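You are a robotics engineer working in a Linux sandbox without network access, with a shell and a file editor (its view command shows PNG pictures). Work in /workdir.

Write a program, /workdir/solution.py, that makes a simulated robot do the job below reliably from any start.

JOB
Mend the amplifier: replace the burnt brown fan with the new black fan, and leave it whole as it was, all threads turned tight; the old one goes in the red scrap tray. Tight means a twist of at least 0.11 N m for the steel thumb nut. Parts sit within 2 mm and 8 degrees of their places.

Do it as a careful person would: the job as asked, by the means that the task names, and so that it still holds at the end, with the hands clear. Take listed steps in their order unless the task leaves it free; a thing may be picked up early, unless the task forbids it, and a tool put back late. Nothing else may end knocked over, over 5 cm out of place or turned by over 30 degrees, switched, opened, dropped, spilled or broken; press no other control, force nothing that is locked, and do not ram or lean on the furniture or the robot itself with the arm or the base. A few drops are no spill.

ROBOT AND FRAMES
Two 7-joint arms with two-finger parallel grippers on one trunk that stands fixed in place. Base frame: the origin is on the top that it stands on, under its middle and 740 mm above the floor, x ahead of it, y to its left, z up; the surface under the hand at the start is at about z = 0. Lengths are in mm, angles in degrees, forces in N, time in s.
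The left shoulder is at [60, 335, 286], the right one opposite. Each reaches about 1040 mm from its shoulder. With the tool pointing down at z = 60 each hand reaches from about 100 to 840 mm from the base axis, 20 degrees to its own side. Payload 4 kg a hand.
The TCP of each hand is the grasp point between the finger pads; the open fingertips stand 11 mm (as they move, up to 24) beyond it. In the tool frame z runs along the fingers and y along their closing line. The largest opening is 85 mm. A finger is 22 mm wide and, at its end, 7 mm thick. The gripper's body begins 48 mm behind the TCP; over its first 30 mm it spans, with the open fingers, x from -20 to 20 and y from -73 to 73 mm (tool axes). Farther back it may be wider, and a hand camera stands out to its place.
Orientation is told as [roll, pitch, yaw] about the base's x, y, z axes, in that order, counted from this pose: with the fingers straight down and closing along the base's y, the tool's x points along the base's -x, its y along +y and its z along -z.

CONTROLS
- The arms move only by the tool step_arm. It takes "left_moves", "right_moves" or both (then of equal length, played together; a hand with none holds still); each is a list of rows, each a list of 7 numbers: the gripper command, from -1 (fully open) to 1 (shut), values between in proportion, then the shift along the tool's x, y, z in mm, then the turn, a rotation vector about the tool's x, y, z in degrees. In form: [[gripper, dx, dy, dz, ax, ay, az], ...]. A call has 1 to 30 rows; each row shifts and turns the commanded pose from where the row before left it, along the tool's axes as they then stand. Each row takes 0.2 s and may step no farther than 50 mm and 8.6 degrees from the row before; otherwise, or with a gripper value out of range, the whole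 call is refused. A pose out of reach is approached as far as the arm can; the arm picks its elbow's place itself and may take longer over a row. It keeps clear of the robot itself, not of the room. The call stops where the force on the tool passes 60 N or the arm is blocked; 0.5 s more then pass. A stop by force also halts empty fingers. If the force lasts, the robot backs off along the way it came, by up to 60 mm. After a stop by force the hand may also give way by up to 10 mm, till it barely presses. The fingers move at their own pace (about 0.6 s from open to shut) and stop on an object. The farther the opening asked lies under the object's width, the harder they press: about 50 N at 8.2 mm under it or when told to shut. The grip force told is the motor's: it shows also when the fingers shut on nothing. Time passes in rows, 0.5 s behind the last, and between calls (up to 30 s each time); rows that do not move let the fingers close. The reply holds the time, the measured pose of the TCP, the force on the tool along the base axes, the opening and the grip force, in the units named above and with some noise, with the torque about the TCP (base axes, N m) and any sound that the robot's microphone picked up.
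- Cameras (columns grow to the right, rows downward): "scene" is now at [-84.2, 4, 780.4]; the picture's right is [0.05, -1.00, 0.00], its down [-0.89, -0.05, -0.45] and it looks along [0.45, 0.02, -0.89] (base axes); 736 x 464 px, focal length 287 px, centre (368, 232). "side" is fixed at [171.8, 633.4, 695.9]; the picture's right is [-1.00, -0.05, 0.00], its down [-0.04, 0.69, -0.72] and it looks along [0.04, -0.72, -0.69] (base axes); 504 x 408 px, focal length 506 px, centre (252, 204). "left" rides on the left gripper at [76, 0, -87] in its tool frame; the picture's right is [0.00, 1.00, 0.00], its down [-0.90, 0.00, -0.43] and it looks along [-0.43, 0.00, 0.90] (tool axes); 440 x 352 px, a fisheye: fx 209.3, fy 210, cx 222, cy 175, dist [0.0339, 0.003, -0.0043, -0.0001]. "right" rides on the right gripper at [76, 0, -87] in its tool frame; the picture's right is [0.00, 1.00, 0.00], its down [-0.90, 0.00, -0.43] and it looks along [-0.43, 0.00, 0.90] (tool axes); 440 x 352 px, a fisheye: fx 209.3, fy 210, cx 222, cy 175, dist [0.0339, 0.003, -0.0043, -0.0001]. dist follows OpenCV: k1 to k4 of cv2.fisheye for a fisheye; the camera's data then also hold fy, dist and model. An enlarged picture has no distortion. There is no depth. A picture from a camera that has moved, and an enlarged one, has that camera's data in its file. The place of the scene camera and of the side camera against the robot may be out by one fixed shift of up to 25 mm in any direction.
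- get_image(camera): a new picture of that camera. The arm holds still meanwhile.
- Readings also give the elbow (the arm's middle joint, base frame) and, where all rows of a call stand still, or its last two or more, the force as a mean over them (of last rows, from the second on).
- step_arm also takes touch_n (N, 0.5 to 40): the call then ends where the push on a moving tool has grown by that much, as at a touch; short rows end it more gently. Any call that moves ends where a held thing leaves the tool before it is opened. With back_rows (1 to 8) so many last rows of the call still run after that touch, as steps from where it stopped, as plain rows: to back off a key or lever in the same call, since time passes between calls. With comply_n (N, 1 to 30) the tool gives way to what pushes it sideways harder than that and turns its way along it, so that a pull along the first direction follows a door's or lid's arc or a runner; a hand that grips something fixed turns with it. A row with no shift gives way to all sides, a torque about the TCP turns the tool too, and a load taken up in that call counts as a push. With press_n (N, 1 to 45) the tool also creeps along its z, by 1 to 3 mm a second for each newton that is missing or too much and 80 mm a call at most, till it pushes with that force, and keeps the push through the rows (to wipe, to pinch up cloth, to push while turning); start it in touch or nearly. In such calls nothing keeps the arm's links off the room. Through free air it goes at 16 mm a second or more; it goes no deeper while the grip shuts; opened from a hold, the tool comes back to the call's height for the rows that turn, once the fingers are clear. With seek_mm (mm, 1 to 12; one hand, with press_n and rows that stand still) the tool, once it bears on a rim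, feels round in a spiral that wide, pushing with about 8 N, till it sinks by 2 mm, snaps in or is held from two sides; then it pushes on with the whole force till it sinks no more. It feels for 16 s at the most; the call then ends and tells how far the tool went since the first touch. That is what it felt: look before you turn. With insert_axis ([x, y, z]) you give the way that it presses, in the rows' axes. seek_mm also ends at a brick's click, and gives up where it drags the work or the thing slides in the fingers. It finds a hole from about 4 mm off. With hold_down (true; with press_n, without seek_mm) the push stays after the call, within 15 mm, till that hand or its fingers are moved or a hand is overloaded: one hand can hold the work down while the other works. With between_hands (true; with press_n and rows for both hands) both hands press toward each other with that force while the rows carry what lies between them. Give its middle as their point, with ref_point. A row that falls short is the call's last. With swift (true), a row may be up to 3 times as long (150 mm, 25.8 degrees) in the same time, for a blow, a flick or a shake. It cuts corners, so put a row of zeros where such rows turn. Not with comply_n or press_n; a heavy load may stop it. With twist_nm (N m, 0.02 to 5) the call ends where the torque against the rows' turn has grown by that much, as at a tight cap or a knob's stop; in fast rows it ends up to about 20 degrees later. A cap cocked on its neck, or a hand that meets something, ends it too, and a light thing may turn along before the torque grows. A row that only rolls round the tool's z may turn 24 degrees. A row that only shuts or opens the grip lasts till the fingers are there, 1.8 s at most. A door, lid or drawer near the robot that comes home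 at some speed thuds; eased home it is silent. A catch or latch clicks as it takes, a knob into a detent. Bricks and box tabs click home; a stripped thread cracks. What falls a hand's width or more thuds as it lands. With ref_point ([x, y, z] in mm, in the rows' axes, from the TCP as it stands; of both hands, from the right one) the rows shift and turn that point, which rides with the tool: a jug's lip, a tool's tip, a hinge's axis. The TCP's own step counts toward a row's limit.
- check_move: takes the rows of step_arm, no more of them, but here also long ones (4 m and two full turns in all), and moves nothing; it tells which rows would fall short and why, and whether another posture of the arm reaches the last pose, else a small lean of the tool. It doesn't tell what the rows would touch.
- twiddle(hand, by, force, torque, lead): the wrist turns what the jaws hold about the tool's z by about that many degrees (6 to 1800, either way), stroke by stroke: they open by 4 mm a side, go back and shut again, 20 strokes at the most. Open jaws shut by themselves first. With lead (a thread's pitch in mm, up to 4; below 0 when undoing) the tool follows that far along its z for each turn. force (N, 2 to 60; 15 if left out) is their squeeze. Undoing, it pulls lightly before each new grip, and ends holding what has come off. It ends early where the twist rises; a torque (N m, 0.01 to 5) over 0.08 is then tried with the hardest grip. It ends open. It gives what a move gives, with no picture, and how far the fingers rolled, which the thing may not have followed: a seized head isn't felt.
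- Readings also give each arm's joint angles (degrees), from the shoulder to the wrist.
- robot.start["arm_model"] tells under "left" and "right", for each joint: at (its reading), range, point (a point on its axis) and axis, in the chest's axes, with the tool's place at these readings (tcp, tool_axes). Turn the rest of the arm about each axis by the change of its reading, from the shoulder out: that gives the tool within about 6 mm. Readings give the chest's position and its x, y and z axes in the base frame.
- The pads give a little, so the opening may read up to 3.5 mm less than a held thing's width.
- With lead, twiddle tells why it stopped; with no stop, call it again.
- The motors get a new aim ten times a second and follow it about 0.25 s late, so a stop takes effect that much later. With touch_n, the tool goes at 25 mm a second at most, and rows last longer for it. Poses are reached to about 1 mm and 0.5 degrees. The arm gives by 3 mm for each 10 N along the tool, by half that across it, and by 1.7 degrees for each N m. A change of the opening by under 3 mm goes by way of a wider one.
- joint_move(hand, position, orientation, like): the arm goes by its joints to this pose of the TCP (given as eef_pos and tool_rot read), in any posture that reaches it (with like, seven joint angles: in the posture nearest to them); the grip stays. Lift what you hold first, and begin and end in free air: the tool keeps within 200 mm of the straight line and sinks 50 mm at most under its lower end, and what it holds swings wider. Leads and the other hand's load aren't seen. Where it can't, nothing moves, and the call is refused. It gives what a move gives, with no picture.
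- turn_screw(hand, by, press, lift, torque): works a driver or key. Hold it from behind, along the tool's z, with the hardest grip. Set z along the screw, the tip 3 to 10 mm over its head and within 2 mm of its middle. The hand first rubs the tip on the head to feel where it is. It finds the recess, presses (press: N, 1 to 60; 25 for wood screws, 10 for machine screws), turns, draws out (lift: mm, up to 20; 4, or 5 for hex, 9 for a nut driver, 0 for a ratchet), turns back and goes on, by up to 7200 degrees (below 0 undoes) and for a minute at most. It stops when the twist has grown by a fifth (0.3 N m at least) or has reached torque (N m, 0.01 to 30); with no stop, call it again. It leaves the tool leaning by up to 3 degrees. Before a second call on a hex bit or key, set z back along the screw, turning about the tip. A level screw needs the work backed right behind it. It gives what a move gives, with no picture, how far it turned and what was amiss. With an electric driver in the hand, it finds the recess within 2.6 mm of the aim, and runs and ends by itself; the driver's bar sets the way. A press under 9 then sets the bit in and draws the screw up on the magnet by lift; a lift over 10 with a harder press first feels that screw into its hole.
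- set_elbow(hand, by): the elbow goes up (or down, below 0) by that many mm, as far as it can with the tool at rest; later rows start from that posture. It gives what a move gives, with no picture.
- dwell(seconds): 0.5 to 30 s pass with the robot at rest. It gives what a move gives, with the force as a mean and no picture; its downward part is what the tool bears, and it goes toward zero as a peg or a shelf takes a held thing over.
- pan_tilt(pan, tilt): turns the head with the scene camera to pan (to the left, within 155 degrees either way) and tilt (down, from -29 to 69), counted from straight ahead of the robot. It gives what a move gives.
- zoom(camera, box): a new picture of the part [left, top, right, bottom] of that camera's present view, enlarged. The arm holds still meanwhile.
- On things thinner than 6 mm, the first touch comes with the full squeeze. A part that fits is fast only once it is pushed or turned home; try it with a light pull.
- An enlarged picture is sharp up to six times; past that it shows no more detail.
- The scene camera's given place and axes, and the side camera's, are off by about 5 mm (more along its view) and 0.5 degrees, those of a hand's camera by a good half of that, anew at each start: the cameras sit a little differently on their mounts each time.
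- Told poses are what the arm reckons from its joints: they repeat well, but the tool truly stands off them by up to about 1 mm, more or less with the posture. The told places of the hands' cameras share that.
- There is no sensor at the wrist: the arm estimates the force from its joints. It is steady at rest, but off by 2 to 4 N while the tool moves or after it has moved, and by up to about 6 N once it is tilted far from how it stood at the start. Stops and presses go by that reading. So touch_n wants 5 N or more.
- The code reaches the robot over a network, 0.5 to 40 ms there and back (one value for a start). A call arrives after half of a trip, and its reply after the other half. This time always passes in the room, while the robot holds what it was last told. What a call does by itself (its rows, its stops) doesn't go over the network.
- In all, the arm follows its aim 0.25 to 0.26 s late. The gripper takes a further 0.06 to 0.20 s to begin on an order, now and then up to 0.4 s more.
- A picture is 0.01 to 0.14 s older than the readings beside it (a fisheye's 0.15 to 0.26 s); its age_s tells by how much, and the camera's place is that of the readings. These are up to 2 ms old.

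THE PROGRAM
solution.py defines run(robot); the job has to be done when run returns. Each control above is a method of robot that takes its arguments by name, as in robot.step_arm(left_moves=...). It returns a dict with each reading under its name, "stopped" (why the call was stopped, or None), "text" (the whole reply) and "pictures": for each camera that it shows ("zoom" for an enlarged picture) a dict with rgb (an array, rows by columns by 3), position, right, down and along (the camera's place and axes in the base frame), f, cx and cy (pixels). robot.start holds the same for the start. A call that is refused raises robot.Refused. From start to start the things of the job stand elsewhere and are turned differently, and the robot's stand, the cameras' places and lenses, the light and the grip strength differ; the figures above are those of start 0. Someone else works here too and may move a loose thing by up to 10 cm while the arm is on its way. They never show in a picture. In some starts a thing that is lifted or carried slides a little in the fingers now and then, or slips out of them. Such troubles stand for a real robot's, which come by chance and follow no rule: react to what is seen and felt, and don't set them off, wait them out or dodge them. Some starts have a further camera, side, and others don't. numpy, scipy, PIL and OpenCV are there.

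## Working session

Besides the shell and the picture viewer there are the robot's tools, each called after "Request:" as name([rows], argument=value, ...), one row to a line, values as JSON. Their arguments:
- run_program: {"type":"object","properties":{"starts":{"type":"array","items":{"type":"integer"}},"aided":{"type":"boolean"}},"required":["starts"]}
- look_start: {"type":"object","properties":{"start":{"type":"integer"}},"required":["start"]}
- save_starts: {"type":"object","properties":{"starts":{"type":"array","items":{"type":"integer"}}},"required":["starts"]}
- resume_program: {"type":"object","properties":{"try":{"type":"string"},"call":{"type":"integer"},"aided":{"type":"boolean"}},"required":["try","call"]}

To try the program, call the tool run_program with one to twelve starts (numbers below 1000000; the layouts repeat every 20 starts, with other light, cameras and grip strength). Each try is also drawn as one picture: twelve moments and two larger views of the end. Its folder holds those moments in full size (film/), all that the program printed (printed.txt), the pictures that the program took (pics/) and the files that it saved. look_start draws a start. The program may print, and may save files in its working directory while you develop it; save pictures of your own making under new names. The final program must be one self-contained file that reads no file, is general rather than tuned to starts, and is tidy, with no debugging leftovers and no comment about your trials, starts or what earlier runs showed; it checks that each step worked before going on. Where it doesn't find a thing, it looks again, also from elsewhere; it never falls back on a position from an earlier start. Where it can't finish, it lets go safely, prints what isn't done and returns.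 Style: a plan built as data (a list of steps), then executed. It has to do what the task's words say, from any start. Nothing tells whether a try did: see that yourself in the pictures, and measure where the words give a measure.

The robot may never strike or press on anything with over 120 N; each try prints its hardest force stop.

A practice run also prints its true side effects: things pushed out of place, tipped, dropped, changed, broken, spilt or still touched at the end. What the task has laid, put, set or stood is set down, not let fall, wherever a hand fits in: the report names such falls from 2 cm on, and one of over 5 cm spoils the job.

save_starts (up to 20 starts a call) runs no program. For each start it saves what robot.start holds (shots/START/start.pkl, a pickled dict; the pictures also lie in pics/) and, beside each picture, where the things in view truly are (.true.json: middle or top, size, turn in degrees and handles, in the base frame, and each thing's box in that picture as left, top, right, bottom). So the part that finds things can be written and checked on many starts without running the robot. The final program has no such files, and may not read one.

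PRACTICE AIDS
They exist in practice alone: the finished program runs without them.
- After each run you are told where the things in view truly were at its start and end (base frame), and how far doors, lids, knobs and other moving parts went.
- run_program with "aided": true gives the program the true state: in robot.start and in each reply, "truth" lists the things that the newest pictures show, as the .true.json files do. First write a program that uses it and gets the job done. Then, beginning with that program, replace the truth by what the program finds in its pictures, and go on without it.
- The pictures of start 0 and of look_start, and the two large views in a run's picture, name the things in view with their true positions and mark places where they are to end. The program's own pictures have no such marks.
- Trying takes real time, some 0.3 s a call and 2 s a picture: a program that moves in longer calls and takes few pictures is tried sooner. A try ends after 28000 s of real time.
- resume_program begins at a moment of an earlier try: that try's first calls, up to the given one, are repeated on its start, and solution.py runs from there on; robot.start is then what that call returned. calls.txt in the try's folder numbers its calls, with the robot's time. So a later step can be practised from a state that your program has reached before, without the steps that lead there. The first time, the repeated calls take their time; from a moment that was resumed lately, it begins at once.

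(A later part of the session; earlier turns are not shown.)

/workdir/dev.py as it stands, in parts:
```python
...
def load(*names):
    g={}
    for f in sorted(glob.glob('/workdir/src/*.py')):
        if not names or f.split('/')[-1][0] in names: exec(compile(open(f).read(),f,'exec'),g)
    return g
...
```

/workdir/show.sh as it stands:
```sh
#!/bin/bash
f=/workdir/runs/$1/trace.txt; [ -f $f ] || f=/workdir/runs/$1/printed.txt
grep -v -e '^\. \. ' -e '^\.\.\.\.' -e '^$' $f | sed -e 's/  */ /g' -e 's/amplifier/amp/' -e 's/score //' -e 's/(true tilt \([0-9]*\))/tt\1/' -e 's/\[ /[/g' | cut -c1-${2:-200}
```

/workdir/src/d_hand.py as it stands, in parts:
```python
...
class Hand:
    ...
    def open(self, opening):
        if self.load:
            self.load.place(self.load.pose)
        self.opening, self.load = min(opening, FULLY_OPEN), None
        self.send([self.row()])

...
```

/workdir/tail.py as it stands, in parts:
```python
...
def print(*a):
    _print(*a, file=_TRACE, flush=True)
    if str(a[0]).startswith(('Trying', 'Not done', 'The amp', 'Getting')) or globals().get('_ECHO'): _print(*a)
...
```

Request:
run_program(starts=[72,73,74,75,76,77,78,79,80,81,82,83])

```text
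start 72: the program ran to its end; ended at 364 s after 234 calls; force stops 0; side effects: none; picture: runs/029_start72/film.png
truly, at the start (base frame, mm): new black fan middle [401.0, 193.0, 17.0], turned 103.0 degrees; grey fan guard middle [329.0, 20.0, 69.0], turned -90.0 degrees; steel thumb nut middle [309.0, 40.0, 82.0], turned -90.0 degrees; steel thumb nut middle [349.0, 0.0, 82.0], turned -90.0 degrees; burnt brown fan middle [329.0, 20.0, 55.0], turned -90.0 degrees; red scrap tray top [319.0, -195.0, 14.0], turned -90.0 degrees; red scrap tray middle [319.0, -194.0, 21.0], turned -90.0 degrees; amplifier heat sink middle [329.0, 20.0, 43.0], turned -90.0 degrees; beige work board middle [351.0, 72.0, 6.0], turned -87.0 degrees; red trackball ball middle [541.0, 349.0, 24.0], turned 24.0 degrees; small white dish middle [541.0, 349.0, 10.0], turned 24.0 degrees; folded teal t-shirt middle [330.0, -453.0, 29.0], turned -179.0 degrees; grey t-shirt middle [614.0, -449.0, 54.0], its own corners (two of the hem, then the upper outer ends) [[697.0, -487.0, 2.0], [672.0, -470.0, 2.0], [703.0, -400.0, 26.0], [692.0, -407.0, 1.0]], the middle of its top edge [584.0, -439.0, 88.0], 10% lying open; folded teal t-shirt middle [334.0, -459.0, 9.0], turned 179.0 degrees
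truly, at the end (base frame, mm): new black fan middle [402.0, 194.0, 17.0], turned 103.0 degrees; grey fan guard middle [337.0, 31.0, 69.0], turned -87.0 degrees; steel thumb nut middle [199.0, 19.0, 9.0], turned 85.0 degrees; steel thumb nut middle [329.0, 140.0, 16.0], turned 83.0 degrees; burnt brown fan middle [328.0, 19.0, 55.0], turned -89.0 degrees; red scrap tray top [320.0, -194.0, 14.0], turned -90.0 degrees; amplifier heat sink middle [328.0, 19.0, 43.0], turned -89.0 degrees; beige work board middle [352.0, 72.0, 6.0], turned -87.0 degrees; teal t-shirt middle [329.0, 518.0, 44.0], its own corners (two of the hem, then the upper outer ends) [[235.0, 510.0, 3.0], [339.0, 536.0, 2.0], [248.0, 392.0, 12.0], [260.0, 577.0, 1.0]], the middle of its top edge [438.0, 486.0, 4.0], 12% lying open; red scrap tray middle [320.0, -193.0, 21.0], turned -90.0 degrees; red trackball ball middle [541.0, 349.0, 24.0], turned 24.0 degrees; small white dish middle [541.0, 349.0, 10.0], turned 24.0 degrees
Trying to lift off the guard: the guard slipped out of the fingers.
Trying to lift off the guard: the fingers met something on their way down to the guard.
Trying to lift off the guard: the fingers met something on their way down to the guard.
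Trying to lift off the guard: the fingers met something on their way down to the guard.
Trying to lift off the guard: the fingers met something on their way down to the guard.
Trying to lift off the guard: the fingers met something on their way down to the guard.
Not done: lift off the guard; lay the old fan in the scrap tray; fit the new fan; put the guard back; screw the first nut tight; screw the second nut tight; look the work over.

start 73: the program ran to its end; ended at 704 s after 434 calls; force stops 0; side effects: none; picture: runs/029_start73/film.png
truly, at the start (base frame, mm): new black fan middle [234.0, 124.0, 17.0], turned -156.0 degrees; grey fan guard middle [329.0, 20.0, 69.0], turned -90.0 degrees; steel thumb nut middle [309.0, 40.0, 82.0], turned -90.0 degrees; steel thumb nut middle [349.0, 0.0, 82.0], turned -90.0 degrees; burnt brown fan middle [329.0, 20.0, 55.0], turned -90.0 degrees; red scrap tray top [319.0, -194.0, 14.0], turned -90.0 degrees; red scrap tray middle [319.0, -194.0, 21.0], turned -90.0 degrees; amplifier heat sink middle [329.0, 20.0, 43.0], turned -90.0 degrees; beige work board middle [316.0, 60.0, 6.0], turned -83.0 degrees; folded teal t-shirt middle [330.0, -453.0, 29.0], turned -179.0 degrees; folded teal t-shirt middle [334.0, -459.0, 9.0], turned 179.0 degrees; grey t-shirt middle [614.0, -449.0, 54.0], its own corners (two of the hem, then the upper outer ends) [[697.0, -487.0, 2.0], [672.0, -470.0, 2.0], [703.0, -400.0, 26.0], [692.0, -407.0, 1.0]], the middle of its top edge [584.0, -439.0, 88.0], 10% lying open
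truly, at the end (base frame, mm): new black fan middle [326.0, 19.0, 55.0], turned 174.0 degrees; grey fan guard middle [326.0, 19.0, 69.0], turned -96.0 degrees; steel thumb nut middle [308.0, 41.0, 82.0], turned 157.0 degrees; steel thumb nut middle [343.0, -3.0, 82.0], turned 153.0 degrees; burnt brown fan middle [320.0, -193.0, 24.0], turned -180.0 degrees; red scrap tray top [320.0, -193.0, 14.0], turned -90.0 degrees; red scrap tray middle [320.0, -192.0, 21.0], turned -90.0 degrees; amplifier heat sink middle [325.0, 19.0, 43.0], turned -96.0 degrees; teal t-shirt middle [329.0, 518.0, 44.0], its own corners (two of the hem, then the upper outer ends) [[235.0, 510.0, 3.0], [339.0, 536.0, 2.0], [248.0, 392.0, 12.0], [260.0, 577.0, 1.0]], the middle of its top edge [438.0, 486.0, 4.0], 12% lying open; beige work board middle [316.0, 61.0, 6.0], turned -83.0 degrees; folded teal t-shirt middle [330.0, -453.0, 29.0], turned -179.0 degrees; folded teal t-shirt middle [334.0, -459.0, 9.0], turned 179.0 degrees; red trackball ball middle [588.0, 369.0, 24.0], turned 12.0 degrees; small white dish middle [588.0, 369.0, 10.0], turned 12.0 degrees
The amplifier is mended.

start 74: the program ran to its end; ended at 691 s after 429 calls; force stops 0; side effects: none; picture: runs/029_start74/film.png
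truly, at the start (base frame, mm): new black fan middle [384.0, 244.0, 17.0], turned -36.0 degrees; grey fan guard middle [329.0, 20.0, 69.0], turned -90.0 degrees; steel thumb nut middle [309.0, 40.0, 82.0], turned -90.0 degrees; steel thumb nut middle [349.0, 0.0, 82.0], turned -90.0 degrees; burnt brown fan middle [329.0, 20.0, 55.0], turned -90.0 degrees; red scrap tray top [319.0, -195.0, 14.0], turned -90.0 degrees; amplifier heat sink middle [329.0, 20.0, 43.0], turned -90.0 degrees; red scrap tray middle [319.0, -194.0, 21.0], turned -90.0 degrees; beige work board middle [363.0, 53.0, 6.0], turned -89.0 degrees; red trackball ball middle [601.0, 333.0, 24.0], turned 12.0 degrees; small white dish middle [601.0, 333.0, 10.0], turned 12.0 degrees; teal t-shirt middle [329.0, 518.0, 44.0], its own corners (two of the hem, then the upper outer ends) [[235.0, 510.0, 3.0], [339.0, 536.0, 2.0], [248.0, 392.0, 12.0], [260.0, 577.0, 1.0]], the middle of its top edge [438.0, 486.0, 4.0], 12% lying open
truly, at the end (base frame, mm): new black fan middle [325.0, 20.0, 55.0], turned -93.0 degrees; grey fan guard middle [325.0, 20.0, 69.0], turned -92.0 degrees; steel thumb nut middle [307.0, 40.0, 82.0], turned 119.0 degrees; steel thumb nut middle [345.0, -1.0, 82.0], turned 155.0 degrees; burnt brown fan middle [320.0, -193.0, 24.0], turned -180.0 degrees; red scrap tray top [320.0, -193.0, 14.0], turned -90.0 degrees; red scrap tray middle [320.0, -193.0, 21.0], turned -90.0 degrees; amplifier heat sink middle [326.0, 20.0, 43.0], turned -92.0 degrees; teal t-shirt middle [329.0, 518.0, 44.0], its own corners (two of the hem, then the upper outer ends) [[235.0, 510.0, 3.0], [339.0, 536.0, 2.0], [248.0, 392.0, 12.0], [260.0, 577.0, 1.0]], the middle of its top edge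 [438.0, 486.0, 4.0], 12% lying open; beige work board middle [364.0, 54.0, 6.0], turned -89.0 degrees; folded teal t-shirt middle [330.0, -453.0, 29.0], turned -179.0 degrees; folded teal t-shirt middle [334.0, -459.0, 9.0], turned 179.0 degrees; red trackball ball middle [601.0, 333.0, 24.0], turned 12.0 degrees; small white dish middle [601.0, 333.0, 10.0], turned 12.0 degrees
The amplifier is mended.

start 75: the program ran to its end; ended at 705 s after 438 calls; force stops 0; side effects: none; picture: runs/029_start75/film.png
truly, at the start (base frame, mm): new black fan middle [400.0, 183.0, 17.0], turned -155.0 degrees; grey fan guard middle [329.0, 20.0, 69.0], turned -90.0 degrees; steel thumb nut middle [309.0, 40.0, 82.0], turned -90.0 degrees; steel thumb nut middle [349.0, 0.0, 82.0], turned -90.0 degrees; burnt brown fan middle [329.0, 20.0, 55.0], turned -90.0 degrees; red scrap tray top [319.0, -195.0, 14.0], turned -90.0 degrees; red scrap tray middle [319.0, -194.0, 21.0], turned -90.0 degrees; amplifier heat sink middle [329.0, 20.0, 43.0], turned -90.0 degrees; beige work board middle [345.0, 52.0, 6.0], turned -97.0 degrees; red trackball ball middle [577.0, 332.0, 24.0], turned -12.0 degrees; small white dish middle [577.0, 332.0, 10.0], turned -12.0 degrees; teal t-shirt middle [328.0, 518.0, 44.0], its own corners (two of the hem, then the upper outer ends) [[235.0, 510.0, 3.0], [339.0, 536.0, 2.0], [248.0, 392.0, 12.0], [260.0, 577.0, 1.0]], the middle of its top edge [438.0, 486.0, 4.0], 12% lying open
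truly, at the end (base frame, mm): new black fan middle [327.0, 22.0, 55.0], turned -180.0 degrees; grey fan guard middle [327.0, 21.0, 69.0], turned -90.0 degrees; steel thumb nut middle [307.0, 41.0, 82.0], turned 90.0 degrees; steel thumb nut middle [347.0, 2.0, 82.0], turned 163.0 degrees; burnt brown fan middle [319.0, -191.0, 24.0], turned 180.0 degrees; red scrap tray top [320.0, -193.0, 14.0], turned -90.0 degrees; red scrap tray middle [320.0, -192.0, 21.0], turned -90.0 degrees; amplifier heat sink middle [327.0, 21.0, 43.0], turned -90.0 degrees; teal t-shirt middle [328.0, 518.0, 44.0], its own corners (two of the hem, then the upper outer ends) [[235.0, 510.0, 3.0], [339.0, 536.0, 2.0], [248.0, 392.0, 12.0], [260.0, 577.0, 1.0]], the middle of its top edge [438.0, 486.0, 4.0], 12% lying open; beige work board middle [345.0, 53.0, 6.0], turned -97.0 degrees; folded teal t-shirt middle [330.0, -453.0, 29.0], turned -179.0 degrees; folded teal t-shirt middle [334.0, -459.0, 9.0], turned 179.0 degrees; red trackball ball middle [577.0, 332.0, 24.0], turned -12.0 degrees; small white dish middle [577.0, 332.0, 10.0], turned -12.0 degrees
The amplifier is mended.

start 76: the program ran to its end; ended at 739 s after 439 calls; force stops 0; side effects: none; picture: runs/029_start76/film.png
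truly, at the start (base frame, mm): new black fan middle [446.0, 77.0, 17.0], turned -147.0 degrees; grey fan guard middle [329.0, 120.0, 69.0], turned -90.0 degrees; steel thumb nut middle [309.0, 140.0, 82.0], turned -90.0 degrees; steel thumb nut middle [349.0, 100.0, 82.0], turned -90.0 degrees; burnt brown fan middle [329.0, 120.0, 55.0], turned -90.0 degrees; red scrap tray top [319.0, -95.0, 14.0], turned -90.0 degrees; red trackball ball middle [583.0, 452.0, 24.0], turned 1.0 degrees; small white dish middle [583.0, 452.0, 10.0], turned 1.0 degrees; red scrap tray middle [319.0, -95.0, 21.0], turned -90.0 degrees; amplifier heat sink middle [329.0, 120.0, 43.0], turned -90.0 degrees; teal t-shirt middle [329.0, 618.0, 44.0], its own corners (two of the hem, then the upper outer ends) [[235.0, 610.0, 3.0], [339.0, 636.0, 2.0], [248.0, 492.0, 12.0], [260.0, 677.0, 1.0]], the middle of its top edge [438.0, 586.0, 4.0], 12% lying open; beige work board middle [349.0, 146.0, 6.0], turned -99.0 degrees; grey t-shirt middle [614.0, -349.0, 54.0], its own corners (two of the hem, then the upper outer ends) [[697.0, -387.0, 2.0], [672.0, -370.0, 2.0], [703.0, -300.0, 26.0], [692.0, -307.0, 1.0]], the middle of its top edge [584.0, -339.0, 88.0], 10% lying open; folded teal t-shirt middle [330.0, -353.0, 29.0], turned -179.0 degrees; folded teal t-shirt middle [334.0, -359.0, 9.0], turned 179.0 degrees
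truly, at the end (base frame, mm): new black fan middle [325.0, 118.0, 55.0], turned 177.0 degrees; grey fan guard middle [325.0, 118.0, 69.0], turned -93.0 degrees; steel thumb nut middle [306.0, 139.0, 82.0], turned 104.0 degrees; steel thumb nut middle [344.0, 97.0, 82.0], turned 143.0 degrees; burnt brown fan middle [320.0, -93.0, 24.0], turned 180.0 degrees; red scrap tray top [320.0, -93.0, 14.0], turned -90.0 degrees; red scrap tray middle [320.0, -93.0, 21.0], turned -90.0 degrees; amplifier heat sink middle [325.0, 118.0, 43.0], turned -93.0 degrees; beige work board middle [349.0, 147.0, 6.0], turned -99.0 degrees; teal t-shirt middle [329.0, 618.0, 44.0], its own corners (two of the hem, then the upper outer ends) [[235.0, 610.0, 3.0], [339.0, 636.0, 2.0], [248.0, 492.0, 12.0], [260.0, 677.0, 1.0]], the middle of its top edge [438.0, 586.0, 4.0], 12% lying open; folded teal t-shirt middle [330.0, -353.0, 29.0], turned -179.0 degrees; folded teal t-shirt middle [334.0, -359.0, 9.0], turned 179.0 degrees; red trackball ball middle [583.0, 452.0, 24.0], turned 1.0 degrees; small white dish middle [583.0, 452.0, 10.0], turned 1.0 degrees
The amplifier is mended.

start 77: the program ran to its end; ended at 697 s after 434 calls; force stops 0; side effects: none; picture: runs/029_start77/film.png
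truly, at the start (base frame, mm): new black fan middle [198.0, 168.0, 10.0], turned 31.0 degrees; grey fan guard middle [329.0, 20.0, 69.0], turned -90.0 degrees; steel thumb nut middle [309.0, 40.0, 82.0], turned -90.0 degrees; steel thumb nut middle [349.0, 0.0, 82.0], turned -90.0 degrees; burnt brown fan middle [329.0, 20.0, 55.0], turned -90.0 degrees; red scrap tray top [319.0, -195.0, 14.0], turned -90.0 degrees; beige work board middle [364.0, 60.0, 6.0], turned -95.0 degrees; amplifier heat sink middle [329.0, 20.0, 43.0], turned -90.0 degrees; red scrap tray middle [319.0, -194.0, 21.0], turned -90.0 degrees; red trackball ball middle [613.0, 350.0, 24.0], turned -7.0 degrees; small white dish middle [613.0, 350.0, 10.0], turned -7.0 degrees
truly, at the end (base frame, mm): new black fan middle [328.0, 20.0, 55.0], turned -2.0 degrees; grey fan guard middle [328.0, 20.0, 69.0], turned -92.0 degrees; steel thumb nut middle [309.0, 41.0, 82.0], turned 152.0 degrees; steel thumb nut middle [347.0, -1.0, 82.0], turned 157.0 degrees; burnt brown fan middle [320.0, -192.0, 24.0], turned 180.0 degrees; red scrap tray top [320.0, -193.0, 14.0], turned -90.0 degrees; red scrap tray middle [320.0, -193.0, 21.0], turned -90.0 degrees; amplifier heat sink middle [328.0, 20.0, 43.0], turned -92.0 degrees; teal t-shirt middle [329.0, 518.0, 44.0], its own corners (two of the hem, then the upper outer ends) [[235.0, 510.0, 3.0], [339.0, 536.0, 2.0], [248.0, 392.0, 12.0], [260.0, 577.0, 1.0]], the middle of its top edge [438.0, 486.0, 4.0], 12% lying open; beige work board middle [364.0, 61.0, 6.0], turned -95.0 degrees; folded teal t-shirt middle [330.0, -453.0, 29.0], turned -179.0 degrees; folded teal t-shirt middle [334.0, -459.0, 9.0], turned 179.0 degrees; red trackball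 ball middle [613.0, 350.0, 24.0], turned -7.0 degrees; small white dish middle [613.0, 350.0, 10.0], turned -7.0 degrees
The amplifier is mended.

start 78: the program ran to its end; ended at 701 s after 436 calls; force stops 0; side effects: none; picture: runs/029_start78/film.png
truly, at the start (base frame, mm): new black fan middle [432.0, 111.0, 17.0], turned -134.0 degrees; grey fan guard middle [329.0, 20.0, 69.0], turned -90.0 degrees; steel thumb nut middle [309.0, 40.0, 82.0], turned -90.0 degrees; steel thumb nut middle [349.0, 0.0, 82.0], turned -90.0 degrees; burnt brown fan middle [329.0, 20.0, 55.0], turned -90.0 degrees; red scrap tray top [319.0, -195.0, 13.0], turned -90.0 degrees; red scrap tray middle [319.0, -194.0, 20.0], turned -90.0 degrees; red trackball ball middle [535.0, 342.0, 24.0], turned 17.0 degrees; small white dish middle [535.0, 342.0, 10.0], turned 17.0 degrees; amplifier heat sink middle [329.0, 20.0, 43.0], turned -90.0 degrees; beige work board middle [322.0, 39.0, 6.0], turned -91.0 degrees; folded teal t-shirt middle [330.0, -453.0, 29.0], turned -179.0 degrees; folded teal t-shirt middle [334.0, -459.0, 9.0], turned 179.0 degrees; grey t-shirt middle [614.0, -448.0, 54.0], its own corners (two of the hem, then the upper outer ends) [[697.0, -487.0, 2.0], [673.0, -469.0, 2.0], [703.0, -400.0, 26.0], [692.0, -407.0, 1.0]], the middle of its top edge [584.0, -438.0, 88.0], 10% lying open; teal t-shirt middle [328.0, 518.0, 44.0], its own corners (two of the hem, then the upper outer ends) [[235.0, 510.0, 3.0], [339.0, 536.0, 2.0], [248.0, 392.0, 12.0], [260.0, 577.0, 1.0]], the middle of its top edge [438.0, 486.0, 4.0], 12% lying open
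truly, at the end (base frame, mm): new black fan middle [327.0, 20.0, 55.0], turned 172.0 degrees; grey fan guard middle [326.0, 20.0, 69.0], turned -98.0 degrees; steel thumb nut middle [309.0, 42.0, 82.0], turned 116.0 degrees; steel thumb nut middle [344.0, -2.0, 82.0], turned 25.0 degrees; burnt brown fan middle [321.0, -194.0, 23.0], turned 180.0 degrees; red scrap tray top [320.0, -193.0, 13.0], turned -90.0 degrees; red scrap tray middle [320.0, -193.0, 20.0], turned -90.0 degrees; amplifier heat sink middle [326.0, 20.0, 43.0], turned -97.0 degrees; teal t-shirt middle [328.0, 518.0, 44.0], its own corners (two of the hem, then the upper outer ends) [[235.0, 510.0, 3.0], [339.0, 536.0, 2.0], [248.0, 392.0, 12.0], [260.0, 577.0, 1.0]], the middle of its top edge [438.0, 486.0, 4.0], 12% lying open; beige work board middle [323.0, 40.0, 6.0], turned -91.0 degrees; folded teal t-shirt middle [330.0, -453.0, 29.0], turned -179.0 degrees; red trackball ball middle [535.0, 342.0, 24.0], turned 17.0 degrees; folded teal t-shirt middle [334.0, -459.0, 9.0], turned 179.0 degrees; small white dish middle [535.0, 342.0, 10.0], turned 17.0 degrees
The amplifier is mended.

start 79: the program ran to its end; ended at 704 s after 437 calls; force stops 0; side effects: none; picture: runs/029_start79/film.png
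truly, at the start (base frame, mm): new black fan middle [388.0, 243.0, 17.0], turned 14.0 degrees; grey fan guard middle [329.0, 70.0, 69.0], turned -90.0 degrees; steel thumb nut middle [309.0, 90.0, 82.0], turned -90.0 degrees; steel thumb nut middle [349.0, 50.0, 82.0], turned -90.0 degrees; burnt brown fan middle [329.0, 70.0, 55.0], turned -90.0 degrees; red scrap tray top [319.0, -145.0, 15.0], turned -90.0 degrees; red scrap tray middle [319.0, -145.0, 22.0], turned -90.0 degrees; amplifier heat sink middle [329.0, 70.0, 43.0], turned -90.0 degrees; beige work board middle [304.0, 132.0, 6.0], turned -91.0 degrees; red trackball ball middle [532.0, 455.0, 24.0], turned -28.0 degrees; small white dish middle [532.0, 455.0, 10.0], turned -28.0 degrees; teal t-shirt middle [328.0, 568.0, 44.0], its own corners (two of the hem, then the upper outer ends) [[235.0, 560.0, 3.0], [339.0, 586.0, 2.0], [248.0, 442.0, 12.0], [260.0, 627.0, 1.0]], the middle of its top edge [438.0, 536.0, 4.0], 12% lying open
truly, at the end (base frame, mm): new black fan middle [325.0, 71.0, 55.0], turned -3.0 degrees; grey fan guard middle [325.0, 71.0, 69.0], turned -93.0 degrees; steel thumb nut middle [306.0, 91.0, 82.0], turned 101.0 degrees; steel thumb nut middle [344.0, 49.0, 82.0], turned 138.0 degrees; burnt brown fan middle [320.0, -142.0, 25.0], turned 180.0 degrees; red scrap tray top [320.0, -144.0, 15.0], turned -90.0 degrees; red scrap tray middle [320.0, -144.0, 22.0], turned -90.0 degrees; amplifier heat sink middle [325.0, 70.0, 43.0], turned -93.0 degrees; teal t-shirt middle [328.0, 568.0, 44.0], its own corners (two of the hem, then the upper outer ends) [[235.0, 560.0, 3.0], [339.0, 586.0, 2.0], [248.0, 442.0, 12.0], [260.0, 627.0, 1.0]], the middle of its top edge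 [438.0, 536.0, 4.0], 12% lying open; beige work board middle [304.0, 133.0, 6.0], turned -91.0 degrees; red trackball ball middle [532.0, 455.0, 24.0], turned -28.0 degrees; folded teal t-shirt middle [330.0, -403.0, 29.0], turned -179.0 degrees; small white dish middle [532.0, 455.0, 10.0], turned -28.0 degrees; folded teal t-shirt middle [334.0, -409.0, 9.0], turned 179.0 degrees
The amplifier is mended.

start 80: the program ran to its end; ended at 730 s after 454 calls; force stops 0; side effects: none; picture: runs/029_start80/film.png
truly, at the start (base frame, mm): new black fan middle [204.0, 251.0, 16.0], turned 114.0 degrees; grey fan guard middle [329.0, 20.0, 69.0], turned -90.0 degrees; steel thumb nut middle [309.0, 40.0, 82.0], turned -90.0 degrees; steel thumb nut middle [349.0, 0.0, 82.0], turned -90.0 degrees; burnt brown fan middle [329.0, 20.0, 55.0], turned -90.0 degrees; red scrap tray top [319.0, -195.0, 14.0], turned -90.0 degrees; red scrap tray middle [319.0, -194.0, 21.0], turned -90.0 degrees; beige work board middle [346.0, 70.0, 6.0], turned -82.0 degrees; amplifier heat sink middle [329.0, 20.0, 43.0], turned -90.0 degrees; red trackball ball middle [602.0, 366.0, 24.0], turned -6.0 degrees; small white dish middle [602.0, 366.0, 10.0], turned -6.0 degrees
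truly, at the end (base frame, mm): new black fan middle [321.0, 19.0, 55.0], turned 84.0 degrees; grey fan guard middle [321.0, 19.0, 69.0], turned -96.0 degrees; steel thumb nut middle [303.0, 41.0, 82.0], turned 111.0 degrees; steel thumb nut middle [339.0, -3.0, 82.0], turned 21.0 degrees; burnt brown fan middle [319.0, -192.0, 24.0], turned 180.0 degrees; red scrap tray top [319.0, -192.0, 14.0], turned -90.0 degrees; red scrap tray middle [319.0, -192.0, 21.0], turned -90.0 degrees; amplifier heat sink middle [321.0, 19.0, 43.0], turned -95.0 degrees; teal t-shirt middle [329.0, 518.0, 44.0], its own corners (two of the hem, then the upper outer ends) [[235.0, 510.0, 3.0], [339.0, 536.0, 2.0], [248.0, 392.0, 12.0], [260.0, 577.0, 1.0]], the middle of its top edge [438.0, 486.0, 4.0], 12% lying open; beige work board middle [346.0, 72.0, 6.0], turned -82.0 degrees; folded teal t-shirt middle [330.0, -453.0, 29.0], turned -179.0 degrees; folded teal t-shirt middle [334.0, -459.0, 9.0], turned 179.0 degrees; red trackball ball middle [602.0, 366.0, 24.0], turned -6.0 degrees; small white dish middle [602.0, 366.0, 10.0], turned -6.0 degrees
The amplifier is mended.

start 81: the program ran to its end; ended at 707 s after 442 calls; force stops 0; side effects: none; picture: runs/029_start81/film.png
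truly, at the start (base frame, mm): new black fan middle [191.0, 212.0, 15.0], turned -36.0 degrees; grey fan guard middle [329.0, 20.0, 69.0], turned -90.0 degrees; steel thumb nut middle [309.0, 40.0, 82.0], turned -90.0 degrees; steel thumb nut middle [349.0, 0.0, 82.0], turned -90.0 degrees; burnt brown fan middle [329.0, 20.0, 55.0], turned -90.0 degrees; red scrap tray top [319.0, -195.0, 13.0], turned -90.0 degrees; red scrap tray middle [319.0, -194.0, 20.0], turned -90.0 degrees; red trackball ball middle [555.0, 384.0, 24.0], turned -29.0 degrees; amplifier heat sink middle [329.0, 20.0, 43.0], turned -90.0 degrees; small white dish middle [555.0, 384.0, 10.0], turned -29.0 degrees; beige work board middle [311.0, 40.0, 6.0], turned -92.0 degrees; teal t-shirt middle [329.0, 518.0, 44.0], its own corners (two of the hem, then the upper outer ends) [[235.0, 510.0, 3.0], [339.0, 536.0, 2.0], [248.0, 392.0, 12.0], [260.0, 577.0, 1.0]], the middle of its top edge [438.0, 486.0, 4.0], 12% lying open; folded teal t-shirt middle [330.0, -453.0, 29.0], turned -179.0 degrees
truly, at the end (base frame, mm): new black fan middle [327.0, 18.0, 55.0], turned -94.0 degrees; grey fan guard middle [327.0, 18.0, 69.0], turned -94.0 degrees; steel thumb nut middle [308.0, 40.0, 82.0], turned 73.0 degrees; steel thumb nut middle [345.0, -3.0, 82.0], turned 154.0 degrees; burnt brown fan middle [321.0, -193.0, 23.0], turned 180.0 degrees; red scrap tray top [320.0, -193.0, 13.0], turned -90.0 degrees; red scrap tray middle [320.0, -193.0, 20.0], turned -90.0 degrees; amplifier heat sink middle [326.0, 18.0, 43.0], turned -94.0 degrees; teal t-shirt middle [329.0, 518.0, 44.0], its own corners (two of the hem, then the upper outer ends) [[235.0, 510.0, 3.0], [339.0, 536.0, 2.0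], [248.0, 392.0, 12.0], [260.0, 577.0, 1.0]], the middle of its top edge [438.0, 486.0, 4.0], 12% lying open; beige work board middle [312.0, 42.0, 6.0], turned -92.0 degrees; folded teal t-shirt middle [330.0, -453.0, 29.0], turned -179.0 degrees; red trackball ball middle [555.0, 384.0, 24.0], turned -29.0 degrees; folded teal t-shirt middle [334.0, -459.0, 9.0], turned 179.0 degrees; small white dish middle [555.0, 384.0, 10.0], turned -29.0 degrees
The amplifier is mended.

start 82: the program ran to its end; ended at 683 s after 432 calls; force stops 0; side effects: none; picture: runs/029_start82/film.png
truly, at the start (base frame, mm): new black fan middle [426.0, 116.0, 17.0], turned -167.0 degrees; grey fan guard middle [329.0, -80.0, 69.0], turned -90.0 degrees; steel thumb nut middle [309.0, -60.0, 82.0], turned -90.0 degrees; steel thumb nut middle [349.0, -100.0, 82.0], turned -90.0 degrees; burnt brown fan middle [329.0, -80.0, 55.0], turned -90.0 degrees; red scrap tray top [319.0, -295.0, 14.0], turned -90.0 degrees; red trackball ball middle [612.0, 272.0, 24.0], turned 14.0 degrees; red scrap tray middle [319.0, -294.0, 21.0], turned -90.0 degrees; small white dish middle [612.0, 272.0, 10.0], turned 14.0 degrees; beige work board middle [355.0, -39.0, 6.0], turned -94.0 degrees; amplifier heat sink middle [329.0, -80.0, 43.0], turned -90.0 degrees; folded teal t-shirt middle [330.0, -553.0, 29.0], turned -179.0 degrees
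truly, at the end (base frame, mm): new black fan middle [327.0, -80.0, 55.0], turned 178.0 degrees; grey fan guard middle [326.0, -80.0, 69.0], turned -93.0 degrees; steel thumb nut middle [307.0, -59.0, 82.0], turned 142.0 degrees; steel thumb nut middle [346.0, -100.0, 82.0], turned 32.0 degrees; burnt brown fan middle [319.0, -292.0, 24.0], turned 180.0 degrees; red scrap tray top [320.0, -293.0, 14.0], turned -90.0 degrees; red scrap tray middle [320.0, -292.0, 21.0], turned -90.0 degrees; amplifier heat sink middle [326.0, -80.0, 43.0], turned -92.0 degrees; teal t-shirt middle [329.0, 418.0, 44.0], its own corners (two of the hem, then the upper outer ends) [[235.0, 410.0, 3.0], [339.0, 436.0, 2.0], [248.0, 292.0, 12.0], [260.0, 477.0, 1.0]], the middle of its top edge [438.0, 386.0, 4.0], 12% lying open; beige work board middle [355.0, -38.0, 6.0], turned -94.0 degrees; folded teal t-shirt middle [330.0, -553.0, 29.0], turned -179.0 degrees; folded teal t-shirt middle [334.0, -559.0, 9.0], turned 179.0 degrees; red trackball ball middle [612.0, 272.0, 24.0], turned 14.0 degrees; small white dish middle [612.0, 272.0, 10.0], turned 14.0 degrees
The amplifier is mended.

start 83: the program ran to its end; ended at 722 s after 447 calls; force stops 0; side effects: none; picture: runs/029_start83/film.png
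truly, at the start (base frame, mm): new black fan middle [380.0, 213.0, 17.0], turned 39.0 degrees; grey fan guard middle [329.0, 20.0, 69.0], turned -90.0 degrees; steel thumb nut middle [309.0, 40.0, 82.0], turned -90.0 degrees; steel thumb nut middle [349.0, 0.0, 82.0], turned -90.0 degrees; burnt brown fan middle [329.0, 20.0, 55.0], turned -90.0 degrees; red scrap tray top [319.0, -195.0, 13.0], turned -90.0 degrees; red scrap tray middle [319.0, -194.0, 20.0], turned -90.0 degrees; amplifier heat sink middle [329.0, 20.0, 43.0], turned -90.0 degrees; beige work board middle [381.0, 46.0, 6.0], turned -88.0 degrees; red trackball ball middle [611.0, 332.0, 24.0], turned -3.0 degrees; small white dish middle [611.0, 332.0, 10.0], turned -3.0 degrees; teal t-shirt middle [328.0, 518.0, 44.0], its own corners (two of the hem, then the upper outer ends) [[235.0, 510.0, 3.0], [339.0, 536.0, 2.0], [248.0, 392.0, 12.0], [260.0, 577.0, 1.0]], the middle of its top edge [438.0, 486.0, 4.0], 12% lying open; folded teal t-shirt middle [330.0, -453.0, 29.0], turned -179.0 degrees; folded teal t-shirt middle [334.0, -459.0, 9.0], turned 179.0 degrees; grey t-shirt middle [614.0, -448.0, 54.0], its own corners (two of the hem, then the upper outer ends) [[697.0, -487.0, 2.0], [673.0, -469.0, 2.0], [703.0, -400.0, 26.0], [692.0, -407.0, 1.0]], the middle of its top edge [584.0, -438.0, 88.0], 10% lying open
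truly, at the end (base frame, mm): new black fan middle [328.0, 20.0, 55.0], turned -3.0 degrees; grey fan guard middle [328.0, 20.0, 69.0], turned -93.0 degrees; steel thumb nut middle [309.0, 41.0, 82.0], turned 120.0 degrees; steel thumb nut middle [347.0, -1.0, 82.0], turned 161.0 degrees; burnt brown fan middle [321.0, -193.0, 23.0], turned 180.0 degrees; red scrap tray top [319.0, -193.0, 13.0], turned -90.0 degrees; red scrap tray middle [319.0, -193.0, 20.0], turned -90.0 degrees; amplifier heat sink middle [328.0, 20.0, 43.0], turned -92.0 degrees; teal t-shirt middle [328.0, 518.0, 44.0], its own corners (two of the hem, then the upper outer ends) [[235.0, 510.0, 3.0], [339.0, 536.0, 2.0], [248.0, 392.0, 12.0], [260.0, 577.0, 1.0]], the middle of its top edge [438.0, 486.0, 4.0], 12% lying open; beige work board middle [382.0, 47.0, 6.0], turned -88.0 degrees; folded teal t-shirt middle [330.0, -453.0, 29.0], turned -179.0 degrees; folded teal t-shirt middle [334.0, -459.0, 9.0], turned 179.0 degrees; red trackball ball middle [611.0, 332.0, 24.0], turned -3.0 degrees; small white dish middle [611.0, 332.0, 10.0], turned -3.0 degrees
Trying to put the guard back: the guard is no longer where it was.
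The amplifier is mended.
```

```bash
cd /workdir; ./show.sh 029_start72 170 | sed -n '/== lift off/,$p' | head -40; grep -h "over \|Trying" runs/029_*/trace.txt | awk '{printf "%s | ", $0} END {print ""}' | sed 's/  */ /g' | cut -c1-1500; python3 - <<'E'
from PIL import Image
import pickle, numpy as np
L = pickle.load(open('runs/029_start72/log.pkl','rb'))
c=[l for l in L if l['call']>140]
print([(l['name'],l['call']) for l in c])
ims=[np.array(Image.fromarray(np.asarray(l['pic']['rgb']).astype('uint8')).resize((400,400))) for l in c[:6]]
Image.fromarray(np.vstack([np.hstack(ims[:3]),np.hstack(ims[3:6])])).save('pics/s72.png')
E
```

```text
== lift off the guard #148 279s
 #151 281s amp 1.00 at [327.09 19.16 44.51] yaw 0.8 tilt 0.4
 #155 284s amp 1.00 at [327.16 18.87 45.08] yaw 0.7 tilt 0.3
 #161 291s amp 1.00 at [327.03 18.32 44.87] yaw 0.7 tilt 0.2
 #162 293s step_arm: stopped in row 2 (right hand): the held thing left the tool; the commanded pose is now the measured one
Trying to lift off the guard: the guard slipped out of the fingers.
 #164 296s set_elbow: right hand out of reach, approached as far as the arm can: row 1
== lift off the guard #165 298s
 #171 305s guard 0.97 at [336.58 31.06 72.72] yaw 2.6 tilt 0.2
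 #175 308s guard 0.99 at [336.52 30.94 72.7 ] yaw 2.6 tilt 0.1
Trying to lift off the guard: the fingers met something on their way down to the guard.
 #179 313s set_elbow: right hand out of reach, approached as far as the arm can: row 1
== lift off the guard #180 315s
 #183 316s guard 0.99 at [336.44 30.92 72.44] yaw 2.7 tilt 0.2
 #187 319s guard 1.00 at [336.46 31.02 72.6 ] yaw 2.6 tilt 0.0
Trying to lift off the guard: the fingers met something on their way down to the guard.
 #191 324s set_elbow: right hand out of reach, approached as far as the arm can: row 1
== lift off the guard #192 325s
 #195 326s guard 0.99 at [336.72 31.27 72.96] yaw 2.6 tilt 0.1
 #199 330s guard 1.00 at [336.54 30.88 72.9 ] yaw 2.6 tilt 0.1
Trying to lift off the guard: the fingers met something on their way down to the guard.
 #204 335s set_elbow: right hand out of reach, approached as far as the arm can: row 1
== lift off the guard #205 337s
 #208 338s guard 0.99 at [336.61 31.11 73.11] yaw 2.7 tilt 0.1
 #212 341s guard 1.00 at [336.15 30.97 72.93] yaw 2.6 tilt 0.1
Trying to lift off the guard: the fingers met something on their way down to the guard.
 #218 348s set_elbow: right hand out of reach, approached as far as the arm can: row 1
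== lift off the guard #219 349s
 #222 350s guard 0.99 at [336.23 31.34 73.19] yaw 2.7 tilt 0.2
 #226 354s guard 0.99 at [336.63 31.26 72.88] yaw 2.6 tilt 0.1
Trying to lift off the guard: the fingers met something on their way down to the guard.
 #232 360s set_elbow: right hand out of reach, approached as far as the arm can: row 1
Not done: lift off the guard; lay the old fan in the scrap tray; fit the new fan; put the guard back; screw the first nut tight; screw the second nut tight; look the work
cpu 32
Trying to lift off the guard: the guard slipped out of the fingers. | Trying to lift off the guard: the fingers met something on their way down to the guard. | Trying to lift off the guard: the fingers met something on their way down to the guard. | Trying to lift off the guard: the fingers met something on their way down to the guard. | Trying to lift off the guard: the fingers met something on their way down to the guard. | Trying to lift off the guard: the fingers met something on their way down to the guard. | #228 370s new fan over -0.23 | #257 402s guard over 0.35 | == look the work over #423 697s | #225 359s new fan over -1.28 | #253 388s guard over 0.23 | == look the work over #418 683s | #232 368s new fan over -1.09 | #260 400s guard over -0.04 | == look the work over #427 697s | #227 381s new fan over -0.21 | #253 408s guard over 0.09 | == look the work over #428 731s | #227 363s new fan over 0.12 | #255 393s guard over 0.58 | == look the work over #423 690s | #229 367s new fan over -0.51 | #256 396s guard over 0.28 | == look the work over #425 693s | #226 359s new fan over -0.77 | #254 388s guard over 0.05 | == look the work over #426 697s | #231 373s new fan over -0.93 | #261 403s guard over 13.34 | #265 407s guard over 13.74 | #271 416s guard over -0.26 | ==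 look the work over #443 722s | #232 371s new fan over -0.49 | #260 399s guard over -0.07 | == look the work over #431 700s | #228 361s new fan over -0.75 | #257 389s guard over 0.11 | == look the work over #4
[('second nut', 148), ('amplifier', 151), ('amplifier', 155), ('amplifier', 161), ('wide', 168), ('guard', 171), ('guard', 175), ('guard', 183), ('guard', 187), ('guard', 195), ('guard', 199), ('guard', 208), ('guard', 212), ('guard', 222), ('guard', 226)]
```

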